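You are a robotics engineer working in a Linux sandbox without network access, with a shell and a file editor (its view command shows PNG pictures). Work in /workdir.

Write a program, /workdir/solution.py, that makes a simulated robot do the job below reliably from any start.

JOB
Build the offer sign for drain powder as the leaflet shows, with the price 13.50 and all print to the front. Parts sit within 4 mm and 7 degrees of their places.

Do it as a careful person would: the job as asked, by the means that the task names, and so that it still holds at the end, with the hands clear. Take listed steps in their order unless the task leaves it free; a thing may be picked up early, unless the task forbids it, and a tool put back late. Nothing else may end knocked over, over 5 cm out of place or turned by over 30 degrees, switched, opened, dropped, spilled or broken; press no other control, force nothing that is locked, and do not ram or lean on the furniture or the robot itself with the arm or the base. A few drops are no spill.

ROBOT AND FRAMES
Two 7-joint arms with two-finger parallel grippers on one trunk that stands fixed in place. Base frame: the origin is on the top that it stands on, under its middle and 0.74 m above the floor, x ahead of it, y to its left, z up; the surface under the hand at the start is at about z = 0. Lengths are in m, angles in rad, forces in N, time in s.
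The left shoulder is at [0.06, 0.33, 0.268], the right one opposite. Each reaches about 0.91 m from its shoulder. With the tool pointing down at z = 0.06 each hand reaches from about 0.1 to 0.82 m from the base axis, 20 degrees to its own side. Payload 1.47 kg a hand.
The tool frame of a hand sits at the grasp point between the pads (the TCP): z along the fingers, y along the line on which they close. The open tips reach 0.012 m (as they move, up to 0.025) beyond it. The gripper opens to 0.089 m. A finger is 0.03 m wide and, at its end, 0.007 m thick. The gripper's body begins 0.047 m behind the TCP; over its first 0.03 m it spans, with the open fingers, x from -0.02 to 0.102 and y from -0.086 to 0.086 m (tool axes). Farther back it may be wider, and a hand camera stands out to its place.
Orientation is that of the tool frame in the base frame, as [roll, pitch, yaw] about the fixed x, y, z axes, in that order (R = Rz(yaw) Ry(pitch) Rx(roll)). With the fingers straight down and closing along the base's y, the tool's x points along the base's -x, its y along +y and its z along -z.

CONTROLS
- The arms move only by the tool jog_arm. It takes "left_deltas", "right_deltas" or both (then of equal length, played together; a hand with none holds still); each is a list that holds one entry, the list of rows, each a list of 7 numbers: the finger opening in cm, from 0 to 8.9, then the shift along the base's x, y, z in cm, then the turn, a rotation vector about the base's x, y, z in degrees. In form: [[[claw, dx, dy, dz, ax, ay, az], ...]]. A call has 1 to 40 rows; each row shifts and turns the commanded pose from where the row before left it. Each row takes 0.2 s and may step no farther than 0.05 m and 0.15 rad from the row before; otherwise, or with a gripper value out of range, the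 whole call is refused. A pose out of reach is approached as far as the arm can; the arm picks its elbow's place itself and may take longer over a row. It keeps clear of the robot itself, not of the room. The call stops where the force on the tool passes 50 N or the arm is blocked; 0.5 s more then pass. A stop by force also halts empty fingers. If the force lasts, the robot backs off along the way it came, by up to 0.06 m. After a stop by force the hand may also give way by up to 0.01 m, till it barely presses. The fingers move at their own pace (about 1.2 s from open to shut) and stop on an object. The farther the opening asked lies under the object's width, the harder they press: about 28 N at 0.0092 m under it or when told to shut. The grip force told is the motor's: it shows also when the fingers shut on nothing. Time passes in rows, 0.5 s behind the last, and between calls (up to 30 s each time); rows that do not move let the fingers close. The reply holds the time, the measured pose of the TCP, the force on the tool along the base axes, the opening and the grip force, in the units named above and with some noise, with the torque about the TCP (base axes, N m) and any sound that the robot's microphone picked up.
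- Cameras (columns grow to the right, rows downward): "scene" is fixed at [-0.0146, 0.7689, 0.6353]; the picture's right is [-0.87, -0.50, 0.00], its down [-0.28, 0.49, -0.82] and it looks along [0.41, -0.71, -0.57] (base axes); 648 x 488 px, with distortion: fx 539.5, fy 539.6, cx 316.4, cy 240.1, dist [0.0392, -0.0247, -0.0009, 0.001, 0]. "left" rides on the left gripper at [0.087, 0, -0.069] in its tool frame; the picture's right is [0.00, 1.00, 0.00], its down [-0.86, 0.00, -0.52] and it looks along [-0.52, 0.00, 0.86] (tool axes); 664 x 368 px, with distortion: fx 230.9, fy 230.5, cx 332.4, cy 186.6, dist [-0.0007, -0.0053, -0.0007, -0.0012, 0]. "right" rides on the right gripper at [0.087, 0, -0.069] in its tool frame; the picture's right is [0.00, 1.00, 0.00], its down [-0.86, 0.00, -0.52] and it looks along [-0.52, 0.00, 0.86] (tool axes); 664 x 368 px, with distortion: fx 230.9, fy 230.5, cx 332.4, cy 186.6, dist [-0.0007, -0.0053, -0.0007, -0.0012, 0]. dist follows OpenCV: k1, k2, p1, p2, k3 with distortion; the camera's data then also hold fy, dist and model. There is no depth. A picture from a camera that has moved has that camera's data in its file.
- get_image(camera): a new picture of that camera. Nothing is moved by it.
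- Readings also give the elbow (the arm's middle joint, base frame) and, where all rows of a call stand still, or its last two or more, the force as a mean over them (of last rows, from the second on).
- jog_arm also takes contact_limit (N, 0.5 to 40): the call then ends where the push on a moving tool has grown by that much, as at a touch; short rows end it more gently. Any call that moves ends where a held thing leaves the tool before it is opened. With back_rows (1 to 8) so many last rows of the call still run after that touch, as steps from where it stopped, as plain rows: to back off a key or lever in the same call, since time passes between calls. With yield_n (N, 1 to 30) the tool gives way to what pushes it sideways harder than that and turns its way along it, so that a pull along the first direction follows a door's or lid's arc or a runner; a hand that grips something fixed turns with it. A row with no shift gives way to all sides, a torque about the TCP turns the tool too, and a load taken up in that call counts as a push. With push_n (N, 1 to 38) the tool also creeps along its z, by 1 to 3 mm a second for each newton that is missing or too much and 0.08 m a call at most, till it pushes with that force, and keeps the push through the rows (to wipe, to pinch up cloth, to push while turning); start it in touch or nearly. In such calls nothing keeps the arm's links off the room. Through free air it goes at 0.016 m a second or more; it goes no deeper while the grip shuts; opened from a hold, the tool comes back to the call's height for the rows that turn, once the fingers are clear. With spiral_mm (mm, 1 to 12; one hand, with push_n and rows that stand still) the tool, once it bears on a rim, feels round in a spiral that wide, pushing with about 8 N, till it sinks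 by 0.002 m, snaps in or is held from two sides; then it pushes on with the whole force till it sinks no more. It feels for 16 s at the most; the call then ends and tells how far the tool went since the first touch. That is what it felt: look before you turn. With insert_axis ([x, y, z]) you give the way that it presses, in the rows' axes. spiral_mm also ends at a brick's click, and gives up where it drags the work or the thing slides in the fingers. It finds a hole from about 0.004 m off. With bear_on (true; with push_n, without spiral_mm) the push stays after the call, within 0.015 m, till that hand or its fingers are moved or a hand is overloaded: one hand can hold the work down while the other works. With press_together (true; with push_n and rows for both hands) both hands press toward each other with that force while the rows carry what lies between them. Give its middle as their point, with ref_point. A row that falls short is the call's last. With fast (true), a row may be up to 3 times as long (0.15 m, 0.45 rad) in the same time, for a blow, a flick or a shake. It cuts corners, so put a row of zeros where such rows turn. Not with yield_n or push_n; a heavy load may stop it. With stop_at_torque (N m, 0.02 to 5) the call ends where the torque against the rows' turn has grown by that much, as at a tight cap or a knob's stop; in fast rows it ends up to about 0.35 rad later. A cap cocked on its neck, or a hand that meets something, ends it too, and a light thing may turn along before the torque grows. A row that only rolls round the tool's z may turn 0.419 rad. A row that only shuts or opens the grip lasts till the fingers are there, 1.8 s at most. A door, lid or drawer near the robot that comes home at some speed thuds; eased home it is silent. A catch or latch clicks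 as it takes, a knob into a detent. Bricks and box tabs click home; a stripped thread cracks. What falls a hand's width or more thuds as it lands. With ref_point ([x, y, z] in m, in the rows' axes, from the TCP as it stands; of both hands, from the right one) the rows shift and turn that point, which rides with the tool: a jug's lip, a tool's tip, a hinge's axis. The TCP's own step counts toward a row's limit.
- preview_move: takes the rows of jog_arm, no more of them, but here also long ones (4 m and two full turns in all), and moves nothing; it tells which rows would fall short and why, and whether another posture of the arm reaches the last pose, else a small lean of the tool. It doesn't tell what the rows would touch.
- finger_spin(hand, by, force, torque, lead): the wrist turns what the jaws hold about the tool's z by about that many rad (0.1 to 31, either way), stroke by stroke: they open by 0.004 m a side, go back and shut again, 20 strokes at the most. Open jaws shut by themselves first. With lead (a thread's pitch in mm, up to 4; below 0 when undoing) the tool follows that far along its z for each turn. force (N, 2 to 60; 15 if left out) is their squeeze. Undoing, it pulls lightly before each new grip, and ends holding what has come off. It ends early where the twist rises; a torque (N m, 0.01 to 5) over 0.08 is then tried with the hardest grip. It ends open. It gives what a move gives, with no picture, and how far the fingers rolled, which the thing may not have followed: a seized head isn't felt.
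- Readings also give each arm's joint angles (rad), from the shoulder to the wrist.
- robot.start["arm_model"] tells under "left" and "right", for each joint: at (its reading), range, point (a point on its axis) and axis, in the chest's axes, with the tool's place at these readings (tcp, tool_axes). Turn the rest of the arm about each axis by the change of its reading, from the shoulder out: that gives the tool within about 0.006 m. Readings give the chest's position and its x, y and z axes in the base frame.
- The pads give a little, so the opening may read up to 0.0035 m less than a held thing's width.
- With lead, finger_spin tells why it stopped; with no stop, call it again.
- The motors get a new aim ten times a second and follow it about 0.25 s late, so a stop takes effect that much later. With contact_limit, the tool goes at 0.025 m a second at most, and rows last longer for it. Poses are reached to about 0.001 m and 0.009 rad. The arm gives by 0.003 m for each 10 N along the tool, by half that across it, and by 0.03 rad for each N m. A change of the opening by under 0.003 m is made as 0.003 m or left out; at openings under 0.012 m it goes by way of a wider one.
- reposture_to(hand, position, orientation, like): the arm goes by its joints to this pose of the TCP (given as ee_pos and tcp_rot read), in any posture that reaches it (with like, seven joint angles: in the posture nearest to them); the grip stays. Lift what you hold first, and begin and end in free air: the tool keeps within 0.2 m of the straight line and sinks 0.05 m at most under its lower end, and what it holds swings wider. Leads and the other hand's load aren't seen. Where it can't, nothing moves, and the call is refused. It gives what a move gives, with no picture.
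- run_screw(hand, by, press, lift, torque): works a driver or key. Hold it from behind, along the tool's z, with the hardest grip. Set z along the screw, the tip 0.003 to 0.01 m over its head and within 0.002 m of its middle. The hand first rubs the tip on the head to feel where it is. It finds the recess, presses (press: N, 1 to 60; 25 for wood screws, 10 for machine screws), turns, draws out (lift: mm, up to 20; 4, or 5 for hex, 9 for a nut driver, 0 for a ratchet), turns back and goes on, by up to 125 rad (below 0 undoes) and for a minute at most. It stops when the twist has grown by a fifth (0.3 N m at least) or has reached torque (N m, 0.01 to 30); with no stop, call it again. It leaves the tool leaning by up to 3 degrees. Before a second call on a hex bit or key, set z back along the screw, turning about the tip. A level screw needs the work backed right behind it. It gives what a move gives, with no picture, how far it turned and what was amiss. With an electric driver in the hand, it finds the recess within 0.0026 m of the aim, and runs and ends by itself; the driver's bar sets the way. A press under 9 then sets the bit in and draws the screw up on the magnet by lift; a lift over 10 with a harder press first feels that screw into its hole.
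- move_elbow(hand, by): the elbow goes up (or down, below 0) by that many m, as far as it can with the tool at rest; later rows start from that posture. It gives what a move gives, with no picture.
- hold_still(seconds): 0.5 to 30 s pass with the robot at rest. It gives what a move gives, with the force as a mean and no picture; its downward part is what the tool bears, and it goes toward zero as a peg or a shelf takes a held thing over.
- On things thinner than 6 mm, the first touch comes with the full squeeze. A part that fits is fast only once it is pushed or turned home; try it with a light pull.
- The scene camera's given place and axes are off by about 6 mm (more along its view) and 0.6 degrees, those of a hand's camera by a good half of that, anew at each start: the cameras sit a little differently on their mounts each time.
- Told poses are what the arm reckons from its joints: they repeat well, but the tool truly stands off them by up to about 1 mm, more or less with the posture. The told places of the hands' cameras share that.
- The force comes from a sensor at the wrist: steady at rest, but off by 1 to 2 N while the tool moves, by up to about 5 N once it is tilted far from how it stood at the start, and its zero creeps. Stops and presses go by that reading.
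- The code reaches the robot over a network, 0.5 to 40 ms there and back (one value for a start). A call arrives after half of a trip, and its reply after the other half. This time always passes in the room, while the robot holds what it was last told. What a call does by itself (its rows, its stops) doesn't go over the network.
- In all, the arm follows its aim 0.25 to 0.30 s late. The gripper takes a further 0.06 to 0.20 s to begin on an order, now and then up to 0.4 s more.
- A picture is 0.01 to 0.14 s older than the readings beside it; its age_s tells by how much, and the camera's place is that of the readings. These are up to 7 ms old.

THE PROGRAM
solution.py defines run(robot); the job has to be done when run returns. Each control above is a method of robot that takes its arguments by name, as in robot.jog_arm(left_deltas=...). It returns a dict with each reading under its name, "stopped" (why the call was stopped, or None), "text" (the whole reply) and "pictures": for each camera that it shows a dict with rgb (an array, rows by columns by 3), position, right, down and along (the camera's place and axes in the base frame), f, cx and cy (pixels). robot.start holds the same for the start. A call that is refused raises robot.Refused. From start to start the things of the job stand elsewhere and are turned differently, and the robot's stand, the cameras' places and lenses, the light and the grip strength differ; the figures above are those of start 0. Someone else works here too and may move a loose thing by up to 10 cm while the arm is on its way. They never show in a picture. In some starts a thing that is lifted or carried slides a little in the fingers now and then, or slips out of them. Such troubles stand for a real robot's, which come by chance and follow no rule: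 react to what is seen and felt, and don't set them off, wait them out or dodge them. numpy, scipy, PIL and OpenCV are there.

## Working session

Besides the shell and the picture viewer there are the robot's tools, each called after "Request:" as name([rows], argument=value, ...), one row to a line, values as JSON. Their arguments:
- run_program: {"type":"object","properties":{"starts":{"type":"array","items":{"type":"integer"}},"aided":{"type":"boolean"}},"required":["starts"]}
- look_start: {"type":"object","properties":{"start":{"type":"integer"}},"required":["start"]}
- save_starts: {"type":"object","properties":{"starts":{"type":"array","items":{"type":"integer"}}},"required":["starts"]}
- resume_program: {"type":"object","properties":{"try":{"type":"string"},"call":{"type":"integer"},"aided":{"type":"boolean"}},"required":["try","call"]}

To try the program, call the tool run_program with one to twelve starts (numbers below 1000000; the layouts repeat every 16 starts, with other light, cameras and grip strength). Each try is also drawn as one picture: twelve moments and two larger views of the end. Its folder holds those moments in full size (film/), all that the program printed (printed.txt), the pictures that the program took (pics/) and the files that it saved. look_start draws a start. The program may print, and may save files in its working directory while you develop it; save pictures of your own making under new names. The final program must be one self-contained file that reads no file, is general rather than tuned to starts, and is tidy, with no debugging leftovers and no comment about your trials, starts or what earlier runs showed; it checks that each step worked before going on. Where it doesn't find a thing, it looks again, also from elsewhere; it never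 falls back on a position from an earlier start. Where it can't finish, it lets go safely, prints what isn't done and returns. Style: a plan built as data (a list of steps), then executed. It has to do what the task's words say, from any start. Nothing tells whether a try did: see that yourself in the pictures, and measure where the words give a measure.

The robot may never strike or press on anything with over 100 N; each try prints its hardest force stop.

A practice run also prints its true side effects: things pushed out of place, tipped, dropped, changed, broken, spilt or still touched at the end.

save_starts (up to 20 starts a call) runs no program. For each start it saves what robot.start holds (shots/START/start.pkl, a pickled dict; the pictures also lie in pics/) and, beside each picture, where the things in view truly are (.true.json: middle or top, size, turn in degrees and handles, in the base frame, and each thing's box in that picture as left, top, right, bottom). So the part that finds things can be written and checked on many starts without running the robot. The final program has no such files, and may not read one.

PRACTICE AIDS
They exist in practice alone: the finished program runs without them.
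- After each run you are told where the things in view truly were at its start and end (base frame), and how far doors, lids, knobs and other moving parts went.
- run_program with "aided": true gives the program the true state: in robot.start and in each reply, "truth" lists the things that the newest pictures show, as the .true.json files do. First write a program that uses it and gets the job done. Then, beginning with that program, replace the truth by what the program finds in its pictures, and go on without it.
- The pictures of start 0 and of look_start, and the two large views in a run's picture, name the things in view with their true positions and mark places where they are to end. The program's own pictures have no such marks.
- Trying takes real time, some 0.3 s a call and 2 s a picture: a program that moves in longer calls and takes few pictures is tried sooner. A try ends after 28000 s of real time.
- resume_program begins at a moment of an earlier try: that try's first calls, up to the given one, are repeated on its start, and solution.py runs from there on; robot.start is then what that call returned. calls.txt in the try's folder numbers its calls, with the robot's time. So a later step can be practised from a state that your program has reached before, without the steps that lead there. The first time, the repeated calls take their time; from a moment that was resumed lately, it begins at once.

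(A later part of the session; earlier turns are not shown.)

```bash
cd /workdir; cat dev/p3_vision.py dev/p3b_fallen.py
```

```text
# ---------------------------------------------------------------- pictures

def ramp(values, low, high):
    return np.clip((values - low) / (high - low), 0, 1)


def lookup(image, pixels):
    """An image's values between its pixels, for any array of (column, row)."""
    flat = pixels.reshape(-1, 2).astype(np.float32)
    count = len(flat)
    flat = np.vstack([flat, np.zeros((-count % 1000 or 1000, 2), np.float32)]).reshape(-1, 1000, 2)
    values = cv2.remap(image, flat, None, cv2.INTER_LINEAR, borderMode=cv2.BORDER_REPLICATE)
    return values.reshape(-1, *image.shape[2:])[:count].reshape(pixels.shape[:-1] + image.shape[2:])


class Shot:
    """A picture of a hand's camera, in colours relative to the table's, and the robot at that time."""

    def __init__(self, picture, arm):
        self.lens, self.arm = picture, arm
        axes = np.transpose([picture[name] for name in ("right", "down", "along")])
        self.told = frame(picture["position"], Rotation.from_matrix(axes).as_rotvec())
        self.drift = np.eye(4)
        self.tools = {each: each.pose for each in arm.rig.arms.values()}
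        self.robot = [block for each in self.tools for block in each.blocks()
                      if distances(self.told[None, :3, 3], [block])[0] > 0.01] + TRUNK
        self.image = cv2.GaussianBlur(picture["rgb"].astype(np.float32), (0, 0), 0.6)
        self.white = self._table_colour()
        self.image /= self.white

    def _table_colour(self):
        spots = np.mgrid[0:0.55:0.01, -0.6:0.6:0.01, 0:1].reshape(3, -1).T
        pixels, seen = self.sight(spots)
        weights = np.linalg.norm(spots[seen] - self.camera[:3, 3], axis=1) ** -2.0
        colours = lookup(self.image, pixels[seen]) + 1
        plain = colours.max(axis=1) < 1.5 * colours.min(axis=1)
        order = np.flatnonzero(plain)[colours[plain].sum(axis=1).argsort()]
        share = np.cumsum(weights[order]) / max(weights[order].sum(), 1e-9)
        usual = colours[order[(share > 0.5) & (share < 0.8)]]
        return np.median(usual if len(usual) else self.image.reshape(-1, 3) + 1, axis=0)

    @property
    def camera(self):
        return self.told @ self.arm.mount @ self.drift

    def pose_of(self, thing):
        """Where a body or a hand was when the picture was taken."""
        if isinstance(thing, Arm):
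            return self.tools[thing]
        return thing.place if thing.parent is None else self.pose_of(thing.parent) @ thing.place

    def project(self, points):
        """Pixels and depths of points."""
        local = apply(inverse(self.camera), points)
        depth = local[..., 2]
        x, y = (np.clip(local[..., k] / np.maximum(depth, 1e-3), -2.5, 2.5) for k in (0, 1))
        k1, k2, p1, p2, k3 = self.lens.get("dist", np.zeros(5))
        r2 = x * x + y * y
        radial = 1 + r2 * (k1 + r2 * (k2 + r2 * k3))
        bent_x = x * radial + 2 * p1 * x * y + p2 * (r2 + 2 * x * x)
        bent_y = y * radial + p1 * (r2 + 2 * y * y) + 2 * p2 * x * y
        pixels = np.stack([self.lens["f"] * bent_x + self.lens["cx"],
                           self.lens.get("fy", self.lens["f"]) * bent_y + self.lens["cy"]], axis=-1)
        return pixels, np.where(r2 < 4.5, depth, -1.0)

    def sight(self, points, bodies=()):
        """Pixels of points, and which of them the picture shows past the robot and these bodies."""
        pixels, depth = self.project(points)
        rows, columns = self.image.shape[:2]
        seen = (depth > 0.02) & (pixels > 4).all(axis=1) & (pixels < (columns - 5, rows - 24)).all(axis=1)
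        blocks = self.robot + [block for body in bodies for block in body.blocks(self.pose_of(body))]
        seen[seen] = ~hidden(self.camera[:3, 3], points[seen], blocks)
        return pixels, seen


class Trace(NamedTuple):
    """Points on a body's edges, and where a picture shows those edges."""
    shot: Shot
    body: Body
    points: np.ndarray
    normals: np.ndarray
    found: np.ndarray
    lengths: np.ndarray
    strengths: np.ndarray
    axes: np.ndarray

    def errors(self):
        pixels = self.shot.project(apply(self.shot.pose_of(self.body), self.points))[0]
        return ((pixels - self.found) * self.normals).sum(axis=1)

    def matched(self):
        """For each point, the length of edge that the picture bears out, in pixels."""
        return self.lengths * (np.abs(self.errors()) < 1) * ramp(self.strengths, 0, 0.3)


def trace(shot, body, bodies, reach):
    """Searches across a body's edges, so many pixels far, for steps in the picture."""
    pose = shot.pose_of(body)
    start, end, *faces = body.edges.transpose(1, 0, 2)
    view = apply(inverse(pose), shot.camera[:3, 3]) - (start + end) / 2
    distance = np.linalg.norm(view, axis=1)
    least, most = np.sort([(view * face).sum(axis=1) / distance for face in faces], axis=0)
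    clear = ((most > 0.03) & (least < 0.03)) | ((least > 0.25) & (reach < 2))
    length = np.linalg.norm(end - start, axis=1)
    pixel = distance / shot.lens["f"]
    counts = np.where(clear & (length > 4 * pixel), np.maximum((length / pixel - 4) // 3, 1), 0).astype(int)
    edge = np.repeat(np.arange(len(counts)), counts)
    rank = np.arange(len(edge)) - np.repeat(np.cumsum(counts) - counts, counts) - (counts[edge] - 1) / 2
    stride = (3 * pixel / length)[edge, None] * (end - start)[edge]
    points = (start + end)[edge] / 2 + rank[:, None] * stride

    pixels, seen = shot.sight(apply(pose, points), bodies)
    points, pixels = points[seen], pixels[seen]
    along = shot.project(apply(pose, points + stride[seen]))[0] - pixels
    lengths = np.linalg.norm(along, axis=1) + 1e-9
    along /= lengths[:, None]
    normals = along[:, ::-1] * (1, -1)
    offsets = np.arange(-reach - 0.75, reach + 0.8, 0.25)
    probes = (pixels[:, None, None] + offsets[:, None, None] * normals[:, None, None]
              + np.array([-1, 0, 1])[:, None] * along[:, None, None])
    profiles = lookup(shot.image, probes).mean(axis=2)
    steps, offsets = np.linalg.norm(profiles[:, 4:] - profiles[:, :-4], axis=2), offsets[3:-3]
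    before, here, after = steps[:, :-2], steps[:, 1:-1], steps[:, 2:]
    peaks = np.where((here > before) & (here >= after), here * np.exp(-(offsets / reach) ** 2), 0)
    best = np.arange(len(points)), peaks.argmax(axis=1)
    bend = np.minimum(before[best] - 2 * here[best] + after[best], -1e-6)
    shifts = offsets[best[1]] + np.clip(0.125 * (before[best] - after[best]) / bend, -0.25, 0.25)
    strengths = np.where(peaks[best] > 0, ramp(here[best], 0.025, 0.13), 0)
    return Trace(shot, body, points, normals, pixels + shifts[:, None] * normals, lengths, strengths,
                 np.abs(stride[seen]).argmax(axis=1))


class Unknown:
    """A pose that a fit may change: owner.name, by about these amounts along and about its own axes."""

    def __init__(self, owner, name, millimetres, degrees, anchor=None):
        self.owner, self.name = owner, name
        self.spread = np.r_[np.ones(3) * millimetres / 1000, np.ones(3) * np.radians(degrees)] + 1e-6
        self.anchor = self.value if anchor is None else anchor

    @property
    def value(self):
        return getattr(self.owner, self.name)

    def axes(self, shot, body):
        """Its frame in the room and the way it shifts the body in the shot; None if it doesn't."""
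        if isinstance(self.owner, Body):
            return (shot.pose_of(self.owner), 1) if body.rides_on(self.owner) else None
        return (shot.camera, -1) if self.owner in (shot, shot.arm) else None


def fit(shots, traced, unknowns, bodies, reaches):
    """Changes the unknowns till the traced bodies' edges lie on the steps in the pictures."""
    stiffness = np.concatenate([unknown.spread for unknown in unknowns]) ** -2.0
    for reach in reaches:
        traces = [trace(shot, body, bodies, reach) for shot in shots for body in traced]
        for _ in range(3):
            strays = np.concatenate([twist(inverse(each.anchor) @ each.value) for each in unknowns])
            matrix, pull = np.diag(stiffness), -stiffness * strays
            for each in traces:
                shot, errors = each.shot, each.errors()
                weights = (each.strengths ** 2 * np.minimum(each.lengths / 3, 1) / 0.6
                           / (1 + (errors / max(0.35, reach / 4)) ** 2))
                points = apply(shot.pose_of(each.body), each.points)
                local = apply(inverse(shot.camera), points)
                inward = -(each.normals * local[:, :2]).sum(axis=1) / local[:, 2]
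                gradient = (np.c_[each.normals, inward] * shot.lens["f"] / local[:, 2:]) @ shot.camera[:3, :3].T
                slopes = np.zeros((len(points), len(stiffness)))
                for k, unknown in enumerate(unknowns):
                    if found := unknown.axes(shot, each.body):
                        pose, sign = found
                        moments = np.cross(points - pose[:3, 3], gradient)
                        slopes[:, 6 * k:6 * k + 6] = sign * np.c_[gradient @ pose[:3, :3], moments @ pose[:3, :3]]
                matrix += slopes.T @ (weights[:, None] * slopes)
                pull -= slopes.T @ (weights * errors)
            for unknown, step in zip(unknowns, np.linalg.solve(matrix, pull).reshape(-1, 6)):
                setattr(unknown.owner, unknown.name, unknown.value @ frame(step[:3], step[3:]))


def outline_match(shots, body, bodies):
    """The share of a body's outline that the pictures bear out, and its length in view, in pixels."""
    traces = [trace(shot, body, bodies, 2) for shot in shots]
    in_view = sum(each.lengths.sum() for each in traces)
    return sum(each.matched().sum() for each in traces) / max(in_view, 1), in_view


def least_match(shot, traced, bodies):
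    """The share of the outlines that a picture bears out: of the edges along or across, whichever is less."""
    traces = [trace(shot, body, bodies, 2) for body in traced]
    matched, lengths, axes = map(np.concatenate, zip(*[(each.matched(), each.lengths, each.axes) for each in traces]))
    return min(matched[axes == axis].sum() / (lengths[axes == axis].sum() + 3)
               for axis in (0, 1 if traced[0].thick else 2))


def surface_colours(shot, body, bodies):
    """Colours at spots on a body's faces, the area of each in pixels, and its box's colour."""
    spots, areas, names = [], [], []
    grid = np.mgrid[-0.75:0.76:0.25, -0.75:0.76:0.25].reshape(2, -1).T
    for box in body.boxes:
        pose, half = box.block(shot.pose_of(body))
        view = apply(inverse(pose), shot.camera[:3, 3])
        for axis in range(3):
            face = np.insert(grid, axis, np.sign(view[axis]), axis=1) * half
            height = max(abs(view[axis]) - half[axis], 0)
            area = 4 * np.delete(half, axis).prod() / len(grid) * shot.lens["f"] ** 2
            spots.append(apply(pose, face))
            areas.append(area * height / np.linalg.norm(view - face, axis=1) ** 3)
            names += [box.colour] * len(grid)
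    pixels, seen = shot.sight(np.vstack(spots), bodies)
    return lookup(shot.image, pixels[seen]), np.concatenate(areas)[seen], np.array(names)[seen]


def likeness(colours, name):
    """From 0 to 1, how well colours go by a name."""
    light = colours.mean(axis=-1)
    red, green, blue = np.moveaxis(np.log(colours + 0.02), -1, 0)
    warm, sunny = red - green, green - blue
    plain = ramp(np.abs(warm), 0.5, 0.25) * ramp(np.abs(sunny), 0.5, 0.25)
    if name == "red":
        return ramp(warm, 0.3, 0.6) * ramp(sunny - warm, 0, -0.3)
    if name == "yellow":
        return ramp(np.maximum(warm, sunny), 0.25, 0.5)
    if name == "printed":
        return ramp(np.abs(warm + 0.03), 0.06, 0.14)
    if name == "dark":
        return plain * ramp(light, 0.7, 0.55)
    if name == "table":
        return plain * ramp(light, 0.55, 0.72) * ramp(light, 1.27, 1.15)
    return plain * ramp(light, 0.45, 0.62)


def colour_match(shots, body, bodies):
    """How well the pictures show a body's colours where it is thought to be; a half if it is unseen."""
    colours, areas, names = map(np.concatenate, zip(*[surface_colours(shot, body, bodies) for shot in shots]))
    matches = []
    for name in {box.colour for box in body.boxes}:
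        weights = np.minimum(areas[names == name], 10)
        matches.append((weights @ likeness(colours[names == name], name) + 2.5) / (weights.sum() + 5))
    return min(matches)


CELL = 0.004
FIELD = np.moveaxis(np.mgrid[-0.16:0.7:CELL, -0.76:0.76:CELL], 0, -1)


def plan_view(shots, height, colour, bodies):
    """Maps of a level plane: how well each cell is seen, and that times a colour, bare table and sharp steps."""
    spots = np.insert(FIELD.reshape(-1, 2), 2, height, axis=1)
    maps = np.zeros((4, len(spots)), np.float32)
    for shot in shots:
        pixels, seen = shot.sight(spots, bodies)
        view = shot.camera[:3, 3] - spots[seen]
        weights = (view[:, 2] / np.linalg.norm(view, axis=1)) ** 3
        colours = lookup(shot.image, pixels)
        green = np.log(colours[:, 1] + 0.05).reshape(FIELD.shape[:2])
        steps = ramp(np.hypot(*np.gradient(green)).ravel()[seen], 0.07, 0.25)
        maps[:, seen] += weights * [np.ones(len(view)), likeness(colours[seen], colour),
                                    likeness(colours[seen], "table"), steps]
    taken = [TRUNK[1]] + [body.blocks()[0] for body in bodies if body.parent is None]
    maps[:, distances(spots * (1, 1, 0) + (0, 0, 0.01), taken) < 0.012] = 0
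    return maps.reshape(-1, *FIELD.shape[:2])


def candidates(shots, body, bodies, count):
    """The poses, up to a half turn, where the table shows the most of a patch like the body's foot."""
    foot = body.boxes[0]
    weight, coloured, bare, steps = plan_view(shots, foot.top, foot.colour, bodies)
    yaws = np.radians(np.arange(0, 180, 5))
    span = int(np.hypot(foot.width, foot.depth) / 2 / CELL) + 6
    dx, dy = np.mgrid[-span:span + 1, -span:span + 1] * CELL
    scores = np.ones((len(yaws), *weight.shape), np.float32)
    for score, yaw in zip(scores, yaws):
        outside = np.maximum(np.abs(dx * np.cos(yaw) + dy * np.sin(yaw)) - foot.width / 2,
                             np.abs(dy * np.cos(yaw) - dx * np.sin(yaw)) - foot.depth / 2)
        for region, wanted, power in [(outside < 0, 0.3 * coloured + 0.7 * (weight - bare), 3),
                                      ((outside > 0) & (outside < 0.014), bare, 1),
                                      (np.abs(outside) < 0.7 * CELL, steps, 1)]:
            kernel = np.float32(region / region.sum())
            score *= (cv2.filter2D(wanted, -1, kernel) / (cv2.filter2D(weight, -1, kernel) + 0.04)) ** power
    poses, least = [], max(0.02, 0.3 * scores.max())
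    for _ in range(count):
        turn, row, column = np.unravel_index(scores.argmax(), scores.shape)
        if scores[turn, row, column] > least:
            poses.append(frame((*FIELD[row, column], 0), (0, 0, yaws[turn])))
        scores[:, np.linalg.norm(FIELD - FIELD[row, column], axis=2) < 0.02] = 0
    return poses


def seek_leaflet(shots, bodies):
    """The block of a sheet, facing the robot, that covers the most printed paper; None if there is too little."""
    cell = 0.0125
    grid = np.moveaxis(np.mgrid[0.01:0.25:0.02, 0:0.95:cell, -0.8:0.8:cell], 0, -1)[..., [1, 2, 0]]
    printed, brush = np.zeros(grid.shape), np.ones((25, 25))
    for shot in shots:
        light = np.log(shot.image[..., 1] + 0.1)
        ink = cv2.morphologyEx(light, cv2.MORPH_BLACKHAT, brush)
        paper = ramp(light + ink, 0.1, 0.2) * cv2.dilate(ramp(ink, 0.15, 0.4), brush)
        pixels, seen = shot.sight(grid.reshape(-1, 3), bodies)
        weights = seen * (lookup(paper, pixels) - 0.3) / np.maximum(shot.project(grid)[1].ravel(), 0.2) ** 3
        printed += (grid - shot.camera[:3, 3]) * weights.reshape(*grid.shape[:3], 1) / len(shots)
    best, block = 0.4, None
    for yaw in np.radians(np.arange(-135, -44, 3)):
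        sheet, scores = frame(turn=(0, 0, yaw)) @ SHEET_LEAN, 0
        for layer, up in zip(printed @ sheet[:3, 1], grid[:, 0, 0, 2] / sheet[2, 2]):
            line = apply(sheet, np.linspace((-SHEET.width / 2, 0, up), (SHEET.width / 2, 0, up), 100))
            kernel = np.histogram2d(*line[:, :2].T, 45, [(-22.5 * cell, 22.5 * cell)] * 2)[0] / 100 / len(grid)
            scores = scores + cv2.filter2D(layer, -1, kernel, borderType=cv2.BORDER_CONSTANT)
        if scores.max() > best:
            foot = grid[0].reshape(-1, 3)[scores.argmax()] * (1, 1, 0)
            best, block = scores.max(), SHEET.block(frame(foot) @ sheet)
    return block


def slide_misfits(before, after, part, slides):
    """How unlike two pictures show the top of a thin part in the fingers, had it sunk by each of these lengths."""
    width, _, height = part.size
    near = np.sign(apply(inverse(after.pose_of(part)), after.camera[:3, 3])[0])
    corner = np.array([near * min(width / 2, 0.04), 0, height])
    line = np.vstack([np.linspace((-near * width / 2, 0, height), corner, 60),
                      np.linspace(corner, corner - (0, 0, 0.015 * (width < 0.08)), 20)])
    misfits = np.zeros(len(slides))
    for aside in (-0.001, 0, 0.001):
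        points = line + (0, aside, 0)
        pixels = before.project(apply(before.pose_of(part), points))[0]
        sunk = after.project(apply(after.pose_of(part), points - slides[:, None, None] * (0, 0, 1)))[0]
        weights = np.linalg.norm(np.gradient(pixels, axis=0), axis=1) * (pixels[:, 1] < len(before.image) - 28)
        change = (np.log(lookup(after.image, sunk) * after.white + 10)
                  - np.log(lookup(before.image, pixels) * before.white + 10))
        change -= np.clip(np.median(change[:, weights > 0], axis=1, keepdims=True), -0.25, 0.25)
        misfits += np.minimum(np.abs(change).mean(axis=2), 0.5) @ weights
    return misfits


def bridge_contrast(shots, head, bodies):
    """How much lighter the middle of the head's front row is than that of its slotted back row."""
    spots = np.array([(x, y, head.boxes[0].top) for y in (TILE_ROW, CARD_ROW) for x in (-0.003, 0, 0.003)])
    contrast = 0.0
    for shot in shots:
        pixels, seen = shot.sight(apply(shot.pose_of(head), spots), bodies)
        if seen.all():
            front, back = lookup(shot.image, pixels)[:, 0].reshape(2, 3).mean(axis=1)
            contrast += np.log((front + 0.02) / (back + 0.02))
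    return contrast


GLYPHS = """
    ..####.. ...##... .#####.. .#####.. .######. ######## ..####..
    .##..##. ..###... .#...##. .#...##. .##..... ......## .##..##.
    .##..##. ...##... .....##. .....##. .##..... .....##. .##..##.
    ##....## ...##... .....##. .....##. .#####.. .....##. .##..##.
    ##....## ...##... ....##.. ..####.. .....##. ....##.. ..####..
    ##....## ...##... ....##.. .....##. ......## ....##.. .##..##.
    ##....## ...##... ...##... ......## ......## ...##... ##....##
    .##..##. ...##... ..##.... ......## ......## ...##... ##....##
    .##..##. ...##... .##..... .#...##. .#...##. ..##.... .##..##.
    ..####.. ..####.. .######. .#####.. .#####.. ..##.... ..####..
"""
FIGURES = "0123578"
LEGIBLE = 0.45


def standardised(patch):
    """A patch of print without its shading from top to bottom, scaled to unit length."""
    rows = np.arange(len(patch))
    patch = patch - np.polyval(np.polyfit(rows, patch.mean(axis=1), 1), rows)[:, None]
    return np.float32(patch / (np.linalg.norm(patch) + 1e-9))


def figure_scores(shot, tile, bodies):
    """How like each of the figures a tile's front is; None if the picture doesn't show it well."""
    pose = shot.pose_of(tile)
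    z, x = np.mgrid[0.0635:0.018:-0.001, -0.0135:0.014:0.001]
    pixels, seen = shot.sight(apply(pose, np.c_[x.ravel(), np.full(x.size, -0.0026), z.ravel()]), bodies)
    pixels = pixels.reshape(*x.shape, 2)
    if seen.mean() < 0.9 or cv2.contourArea(np.float32(pixels[[0, 0, -1, -1], [0, -1, -1, 0]])) < 120:
        return None
    ink = -np.log(lookup(shot.image, pixels)[..., 1] + 0.05)
    cells = np.array([[[mark == "#" for mark in row] for row in line.split()] for line in GLYPHS.split("\n")[1:-1]])
    scores = []
    for glyph in np.float32(cells.transpose(1, 0, 2)):
        shape = standardised(cv2.GaussianBlur(cv2.resize(glyph, (22, 40)), (0, 0), 1.5))
        scores.append(max((standardised(ink[row:row + 40, column:column + 22]) * shape).sum()
                          for row in range(7) for column in range(7)))
    return np.array(scores)


# ---------------------------------------------------------------- fallen parts

WAYS = np.radians(np.arange(0, 180, 22.5))
RESTS = Rotation.from_rotvec([(0, 0, 0), (np.pi / 2, 0, 0), (0, np.pi / 2, 0)])


def strange_steps(shot, colour, bodies, fixtures):
    """Maps, one for each of the WAYS, of the sharp steps beside a colour that no known thing accounts for;
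    and a map of where known things leave room for any."""
    rows, columns = shot.image.shape[:2]
    down, right = np.mgrid[0:rows:2, 0:columns:2].reshape(2, -1)
    rays = np.c_[right - shot.lens["cx"], down - shot.lens["cy"], np.full(len(down), shot.lens["f"])]
    eye, rays = shot.camera[:3, 3], rays @ shot.camera[:3, :3].T
    ground = eye + rays * eye[2] / np.maximum(-rays[:, 2:], 1)
    blocks = [box.block(body.pose) for body in bodies for box in body.boxes if box.colour not in {"dark", "red"} - {colour}]
    free = (distances(ground, [TABLE]) < 0.001) & (down < rows - 24)
    free[free] = ~hidden(eye, ground[free], [*blocks, *fixtures, *shot.robot])
    free = cv2.resize(np.uint8(free).reshape((rows + 1) // 2, -1), (columns, rows), interpolation=cv2.INTER_NEAREST)
    for body in bodies:
        pixels = np.int32(shot.project(apply(body.pose, trace(shot, body, bodies, 1.5).points))[0].round())
        free[pixels[:, 1], pixels[:, 0]] = 0
    free = cv2.erode(free, np.ones((5, 5)), borderValue=0)
    down, right = np.mgrid[-6:7, -6:7]
    slopes = []
    for way in WAYS:
        across, along = right * np.cos(way) + down * np.sin(way), down * np.cos(way) - right * np.sin(way)
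        kernel = across * (np.exp(-across ** 2 / 1.2) - 0.05 * np.exp(-across ** 2 / 9)) * np.exp(-along ** 2 / 12)
        slopes.append(np.abs(cv2.filter2D(shot.image, -1, kernel / np.abs(kernel).sum()).mean(axis=2)))
    slopes = np.array(slopes)
    grain = max(np.median(slopes[:, free > 0]), 0.0015) if free.any() else 1
    sharpest = cv2.dilate(slopes.max(axis=0), np.ones((7, 7)))
    beside = cv2.dilate(np.float32(likeness(shot.image, colour)), np.ones((5, 5)))
    return np.float32(ramp(slopes, 3.5 * grain, 8 * grain) * ramp(slopes / (sharpest + 1e-9), 0.45, 0.7) * free * beside), free


def outline_sums(shot, maps, part, turns, middles):
    """For many poses of a part, the sum along its outline of maps, one for each of the WAYS."""
    start, end, *faces = part.edges[:12].transpose(1, 0, 2)
    start, end = start - part.middle, end - part.middle
    view = np.einsum("nij,ni->nj", turns, shot.camera[:3, 3] - middles)[:, None] - (start + end) / 2
    poses, edges = np.nonzero(((view * faces[0]).sum(axis=2) > 0) != ((view * faces[1]).sum(axis=2) > 0))
    first, last = (shot.project(np.einsum("nij,nj->ni", turns[poses], corners[edges]) + middles[poses])[0]
                   for corners in (start, end))
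    along = last - first
    ways = np.int32(np.round(np.arctan2(-along[:, 0], along[:, 1]) / WAYS[1])) % len(WAYS)
    pixels = np.int32(first[:, None] + np.linspace(0.06, 0.94, 8)[:, None] * along[:, None] + 0.5)
    pixels = np.clip(pixels, 0, np.array(maps.shape[:0:-1]) - 1)
    means = maps[ways[:, None], pixels[..., 1], pixels[..., 0]].mean(axis=1)
    return np.bincount(poses, means * np.linalg.norm(along, axis=1), len(turns))


def resting_guesses(shots, steps, part, bodies, chance, count=60000):
    """Random turns and middles of a part at rest on the table or a thing, mostly where two pictures show steps."""
    ground, spots, crowding = np.insert(FIELD.reshape(-1, 2), 2, 0, axis=1), [], []
    for pose, half in [TABLE, *(body.blocks()[0] for body in bodies if body.thick)]:
        level = ground + (0, 0, pose[2, 3] + half[2])
        over, crowds = distances(level, [(pose, half)]) < 0.01, []
        for shot, maps in zip(shots, steps):
            pixels, seen = shot.sight(level + (0, 0, 0.012))
            marks = np.float32(lookup(maps.max(axis=0), pixels) * seen).reshape(FIELD.shape[:2])
            crowds.append(cv2.GaussianBlur(marks, (0, 0), part.size.max() / 4 / CELL).ravel()[over])
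        spots.append(level[over])
        crowding.append(np.sort(crowds, axis=0)[-2])
    odds = np.float64(np.concatenate(crowding)) ** 2 + 1e-12
    leans = Rotation.from_rotvec(chance.normal(0, 0.4, (count, 3)) * chance.random((count, 1)) ** 2)
    yaws = Rotation.from_rotvec(chance.uniform(0, np.pi, (count, 1)) * (0, 0, 1))
    turns = (leans * yaws * RESTS[chance.choice(3, count, p=(0.2, 0.6, 0.2))]).as_matrix()
    middles = chance.choice(np.vstack(spots), count, p=odds / odds.sum())
    middles[:, 2] += np.abs(turns[:, 2]) @ part.size / 2
    return turns, middles


def fallen_poses(shots, part, bodies, fixtures):
    """Poses, however turned, in which a part's outline follows the most of the steps that nothing accounts for."""
    chance = np.random.default_rng(0)
    steps, rooms = zip(*[strange_steps(shot, part.boxes[0].colour, bodies, fixtures) for shot in shots])
    turns, middles = resting_guesses(shots, steps, part, bodies, chance)
    for blur, kept in [(4, 600), (3, 400), (2, 300), (1.5, 200), (1, 100), (0.7, 12)]:
        brush, scores = np.ones((2 * int(blur / 1.4) + 1,) * 2), 0
        for shot, maps, room in zip(shots, steps, rooms):
            wide = np.array([cv2.GaussianBlur(cv2.dilate(each, brush), (0, 0), 0.7 * blur) for each in maps])
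            wide[:, [0, -1]] = wide[..., [0, -1]] = 0
            scores = scores + outline_sums(shot, wide - 0.12 * room, part, turns, middles)
        order = np.argsort(-scores)
        kinds = np.c_[middles / 0.012, 2.5 * np.abs(turns).reshape(-1, 9)][order].round()
        order = np.repeat(order[np.sort(np.unique(kinds, axis=0, return_index=True)[1])[:kept]], 12000 // kept)
        leaders = np.diff(order, prepend=-1) != 0
        stir = chance.normal(0, 0.0012 * blur, (len(order), 6)) * ~leaders[:, None]
        turns = Rotation.from_rotvec(2.5 * stir[:, 3:] / part.size.max()).as_matrix() @ turns[order]
        middles = middles[order] + stir[:, :3]
        middles[:, 2] = np.maximum(middles[:, 2], np.abs(turns[:, 2]) @ part.size / 2)
    return [frame(middle, turn) @ frame(-part.middle)
            for middle, turn in zip(middles[leaders], Rotation.from_matrix(turns[leaders]).as_rotvec())]


def print_contrast(shot, part, bodies):
    """How much more print a picture shows high up on a part's front than low down; 0 if it doesn't show that."""
    width, depth, height = part.size
    up, across = np.mgrid[0.1:0.9:31j, -1:1:5j]
    spots = np.stack([np.hstack([0.005 * across, 0.42 * width * across]), np.full((31, 10), -depth / 2 - 1e-4),
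                      np.hstack([up, up]) * height], axis=2)
    pose = shot.pose_of(part)
    pixels, seen = shot.sight(apply(pose, spots.reshape(-1, 3)), bodies)
    view = apply(inverse(pose), shot.camera[:3, 3]) - part.middle
    seen = seen.reshape(31, 10)
    if -view[1] < 0.45 * np.linalg.norm(view) or min(seen[:7, :5].mean(), seen[-7:, :5].mean()) < 0.8:
        return 0
    light = np.log(lookup(shot.image[..., 1], pixels) + 0.05).reshape(31, 10)
    ink = np.abs(light - np.median(light[:, 5:][seen[:, 5:]])) * seen
    return ink[-7:, :5].mean() - ink[:7, :5].mean()


def print_match(shot, part, bodies):
    """How clearly a picture shows a part's print where its pose has it; about 0 or less if it doesn't."""
    if not part.name.startswith("figure"):
        return print_contrast(shot, part, bodies)
    scores = figure_scores(shot, part, bodies)
    return 0 if scores is None else scores[FIGURES.index(part.name[-1])] - 0.5
```

```bash
cd /workdir; cat dev/p3c_scene.py
```

```text
# ---------------------------------------------------------------- the table

WIDE, NARROW = (12, 8, 5, 3, 2), (3, 2, 1.5, 1.5)
NUDGES = np.array([(0, 0, 0), (8, 0, 0), (-8, 0, 0), (16, 0, 0), (-16, 0, 0), (0, 8, 0), (0, -8, 0)]) / 1000
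FOUND = 0.45


def on_table(body, millimetres=10, degrees=6):
    return Unknown(body, "place", (millimetres, millimetres, 0), (0, 0, degrees))


def near_table(body):
    """Leaves room for the error of the arm that carries the camera."""
    return Unknown(body, "place", (3 if body.thick else 0.3, 3, 0.7), (0.12, 0.12, 2), levelled(body.place))


def drifts(shots):
    """How far each camera may be from its told place: less once its mount is measured."""
    unknowns = []
    for shot in shots:
        shot.drift = np.eye(4)
        unknowns.append(Unknown(shot, "drift", *((0.4, 0.04) if shot.arm.calibrated else (4, 0.4))))
    return unknowns


class Scene:
    """What is known of the things on the table."""

    def __init__(self):
        self.kit = make_kit()
        self.wobbly = []
        self.leaflet = None

    @property
    def bodies(self):
        return [body for body in self.kit.values() if body.located]

    def blocks(self, but=None):
        """The blocks of all that stands on the table."""
        return [block for body in self.bodies if body is not but and body.root.parent is None
                for block in body.blocks()]

    def load_of(self, body):
        """The body and all that rides on it."""
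        return [each for each in self.kit.values() if each.rides_on(body)]

    def rating(self, shots, body):
        """From 0 to 1, how well the pictures bear out a body with its load."""
        bodies = self.bodies
        outline, in_view = outline_match(shots, body, bodies)
        parts = [colour_match(shots, part, bodies) * (0.5 + 0.5 * outline_match(shots, part, bodies)[0])
                 for part in self.load_of(body) if part is not body]
        return (outline * ramp(in_view, 20, 60) * colour_match(shots, body, bodies)
                * (0.4 + 0.6 * np.mean(parts or [1])))

    def search(self, shots, body):
        """Seeks a body that stands on the table. Returns whether it was found."""
        foot = body.boxes[0]
        yaws = np.radians(np.arange(0, 360, 90 if foot.width == foot.depth else 180))
        shifts = (0, 0.012, -0.012) if body.name == "head" else (0,)
        best, best_pose = FOUND, body.place
        body.put(None)
        for pose in candidates(shots, body, self.bodies, 6):
            for yaw, shift in itertools.product(yaws, shifts):
                body.put(pose @ frame((shift, 0, 0), (0, 0, yaw)))
                fit(shots, [body], [on_table(body), *drifts(shots)], self.bodies, WIDE + NARROW[2:])
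                rating = self.rating(shots, body)
                if body.name == "head":
                    rating *= 1 if bridge_contrast(shots, body, self.bodies) >= 0 else 0.5
                if rating > best:
                    best, best_pose = rating, body.pose
            if best > 0.65:
                break
        body.put(best_pose)
        drifts(shots)
        return best > FOUND

    def settle(self, shots, but):
        """Fits the things that stand on the table to new pictures, as they may have been nudged."""
        bodies = self.bodies
        for body in bodies:
            if body.parent is None and body is not but:
                place, (match, in_view) = body.place, outline_match(shots, body, bodies)
                fit(shots, [body], [on_table(body)], bodies, NARROW if match > 0.7 else WIDE + NARROW[2:])
                if in_view < 200 or outline_match(shots, body, bodies)[0] < max(match, 0.6):
                    body.place = place

    def search_fallen(self, shots, part):
        """Seeks a part that may lie anywhere and any way round; it is located afterwards if it was found."""
        if len(shots) < 2:
            return
        bodies, fixtures = self.bodies, [beam(foot, foot + (0, 0, 0.03), 0.09)
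                                         for foot in (arm.points[0] * (1, 1, 0) for arm in shots[0].tools)]
        if self.leaflet is not None:
            fixtures.append((self.leaflet[0], self.leaflet[1] + (0.02, 0.015, 0.01)))
        self.settle(shots, part)
        best, best_pose, others = 30, None, self.blocks()
        for _ in range(3):
            poses = fallen_poses(shots, part, bodies, fixtures)
            for pose in poses:
                part.put(pose)
                fit(shots, [part], [Unknown(part, "place", 4, 6)], [part, *bodies], (3, 2, *NARROW[1:]))
                match, in_view = outline_match(shots, part, [part, *bodies])
                if (match - 0.65) * in_view > best and distances([apply(part.pose, part.middle)], others)[0] > 0.001:
                    best, best_pose = (match - 0.65) * in_view, part.pose
            if best_pose is not None:
                break
            fixtures = [*fixtures, *((pose, half + 0.005) for pose, half in part.blocks(poses[0]))]
        part.put(best_pose)

    def read_print(self, shots, part):
        """Turns a part's pose so that its front and its top agree with its print. Returns whether that was clear."""
        place, turns, contrasts = part.place, [part.about_middle(turn) for turn in np.pi * np.eye(4, 3, -1)], []
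        for turn in turns:
            part.place = place @ turn
            contrasts.append(max(print_match(shot, part, self.bodies) for shot in shots))
        clear = max(contrasts) > 0.15 and part.name != "post"
        part.place = place @ turns[np.argmax(contrasts if clear else [(place @ turn)[2, 2] for turn in turns])]
        return clear or part.name == "post"

    def follow_loose(self, shots, part):
        """Fits a part that has shifted a little, lying squarely on something or leaning.
        Returns whether the pictures bear it out."""
        self.settle(shots, part)
        middle, up, things = apply(part.pose, part.middle), part.pose[2, :3], self.blocks(part)
        plumb = np.linspace(middle, middle * (1, 1, 0), 200)
        floor = plumb[distances(plumb, [*things, TABLE]) < 1e-5][0, 2]
        guesses = [(part.pose, 3, 4, True)]
        for axis in np.eye(3)[np.abs(up) > 0.3]:
            square = part.about_middle(Rotation.align_vectors([up], [axis * np.sign(up)])[0].as_rotvec())
            pose = raised(part.pose @ square, floor + axis @ part.size / 2 - middle[2])
            guesses.append((pose, 3 - 2.7 * axis, 4 * axis, False))
        best, best_pose = 0.55, None
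        for (pose, *spreads, leaning), reaches in itertools.product(guesses, (NARROW, WIDE[1:] + NARROW[2:])):
            part.put(pose)
            fit(shots, [part], [Unknown(part, "place", *spreads)], self.bodies, reaches)
            match, in_view = outline_match(shots, part, self.bodies)
            if leaning:
                sunk = -min(gap_between(part.blocks(), things), edge_points(part.blocks(), 1)[:, 2].min()) - 0.001
                match -= 0.08 + 40 * max(sunk, 0) + 0.2 * (gap_between(part.blocks(), things) > 0.004)
            if in_view > 100 and match > best:
                best, best_pose = match, part.pose
        part.put(best_pose)
        return part.located

    def calibrate(self, shots, reaches=WIDE + NARROW):
        """Measures how the cameras sit on their hands, from several views of the located things."""
        standing = [body for body in self.bodies if body.parent is None]
        arms = list(dict.fromkeys(shot.arm for shot in shots))
        for arm in arms:
            arm.calibrated = True
        mounts = [Unknown(arm, "mount", (3, 3, 6), 0.4, np.eye(4)) for arm in arms]
        fit(shots, standing, [*mounts, *drifts(shots), *map(on_table, standing)], self.bodies, reaches)

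    def follow(self, shot, root):
        """Fits a thing that stands on the table to a new picture. Returns whether it is about where it was."""
        bodies, load = self.bodies, self.load_of(root)
        loose = [body for body in self.wobbly if body in load]
        traced = [root, *loose]
        best, before = 0.45, [body.place for body in traced]
        found = before
        for shift in NUDGES:
            for body, place in zip(traced, [before[0] @ frame(shift), *before[1:]]):
                body.place = place
            fit([shot], traced, [near_table(root)], bodies, (5, 3, 2))
            unknowns = [near_table(root)] + [Unknown(body, "place", 0.4, (0.6, 0.6, 1.5)) for body in loose]
            fit([shot], traced, unknowns, bodies, NARROW)
            match = least_match(shot, traced, bodies) - 0.18 * shift.any()
            if match > best:
                best, found = match, [body.place for body in traced]
            if best > 0.75:
                break
        for body, place in zip(traced, found):
            body.place = place
        if least_match(shot, traced, bodies) < 0.45:
            return False
        if root.name == "head" and bridge_contrast([shot], root, bodies) < -0.3:
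            root.place = root.place @ HALF_TURN
        return True

    def follow_held(self, shot, part, slide, tilt):
        """Fits a thick part to a picture of the hand that holds it. Returns whether it has moved less than so far."""
        arm, pads, before = part.parent, Body("pads", []), part.pose
        middle = frame(apply(arm.pose, (0, 0, PAD_MIDDLE)) - before[:3, 3]) @ before
        best, found = 0.7, None
        for sunk, turned in itertools.product((0, 0.008, 0.016), (0, 0.15, -0.15)):
            if best < 0.9:
                pads.put(middle @ frame((0, 0, -sunk), (0, turned, 0)), arm)
                part.parent, part.place = pads, inverse(middle) @ before
                fit([shot], [part], [Unknown(pads, "place", (0.3, 0.3, 4), (0.2, 3, 0.2))], [], (16, *WIDE))
                match = outline_match([shot], part, [])[0]
                if match > best:
                    best, found = match, part.pose
        part.put(before if found is None else found, arm)
        change = twist(inverse(before) @ part.pose)
        return found is not None and abs(change[2]) < slide and abs(change[4]) < tilt

    def has_slid(self, before, after, part):
        """Whether a part sits much lower in the fingers in one picture than in an earlier one."""
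        if part.thick:
            return not self.follow_held(after, part, 0.007, 0.1)
        slides = np.arange(-0.002, 0.05, 0.001)
        misfits = slide_misfits(before, after, part, slides)
        return misfits[slides < 0.009].min() > 0.9 * misfits[slides > 0.015].min()

    def shows(self, shot, part):
        """Whether a picture shows a part, upright or leaning, in the slot where it is thought to be."""
        bodies, place, scores = self.bodies, part.place, []
        for lean in (0, -0.045, 0.045):
            part.place = place @ frame(turn=(lean, 0, 0))
            fit([shot], [part], [Unknown(part, "place", (0.4, 0.4, 0.6), (1, 0.4, 0.5))], bodies, NARROW[1:3])
            outline, in_view = outline_match([shot], part, bodies)
            colour = 0.5 if part.boxes[0].colour in ("white", "metal") else colour_match([shot], part, bodies)
            scores.append((outline + colour) * (in_view > 30))
        part.place = place
        return max(scores) > 1.05

    def shows_front(self, shot, part):
        """The same for a view from the front, in which a tile also has to read right."""
        if part.name.startswith("figure"):
            scores = figure_scores(shot, part, self.bodies)
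            if scores is None or scores[FIGURES.index(part.name[-1])] < max(scores.max(), LEGIBLE):
                return False
        return self.shows(shot, part)

    def rename(self, body, name):
        self.kit[name] = self.kit.pop(body.name)
        body.name = name

    def read_figures(self, shot):
        """Names the tiles after their print. Returns whether that was clear."""
        tiles = self.load_of(self.kit["figure holder"])[1:]
        scores = [figure_scores(shot, tile, self.bodies) for tile in tiles]
        if any(each is None for each in scores):
            return False
        rows, columns = linear_sum_assignment(scores, maximize=True)
        if np.array(scores)[rows, columns].min() < LEGIBLE:
            return False
        for row, column in zip(rows, columns):
            self.rename(tiles[row], f"figure {FIGURES[column]}")
        return True

    def read_cards(self, shot):
        """Names the brown card for drain powder and the blue one for floor cleaner. Returns whether that was clear."""
        cards = [body for body in self.bodies if body.boxes[0].colour == "printed"]
        warmth = []
        for card in cards:
            colours, areas, _ = surface_colours(shot, card, self.bodies)
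            warmth.append(areas @ np.log((colours[:, 0] + 0.02) / (colours[:, 2] + 0.02)) / (areas.sum() + 20))
        if np.ptp(warmth) < 0.25:
            return False
        for k, name in zip(np.argsort(warmth), ("floor cleaner card", "drain powder card")):
            self.rename(cards[k], name)
        return True
```

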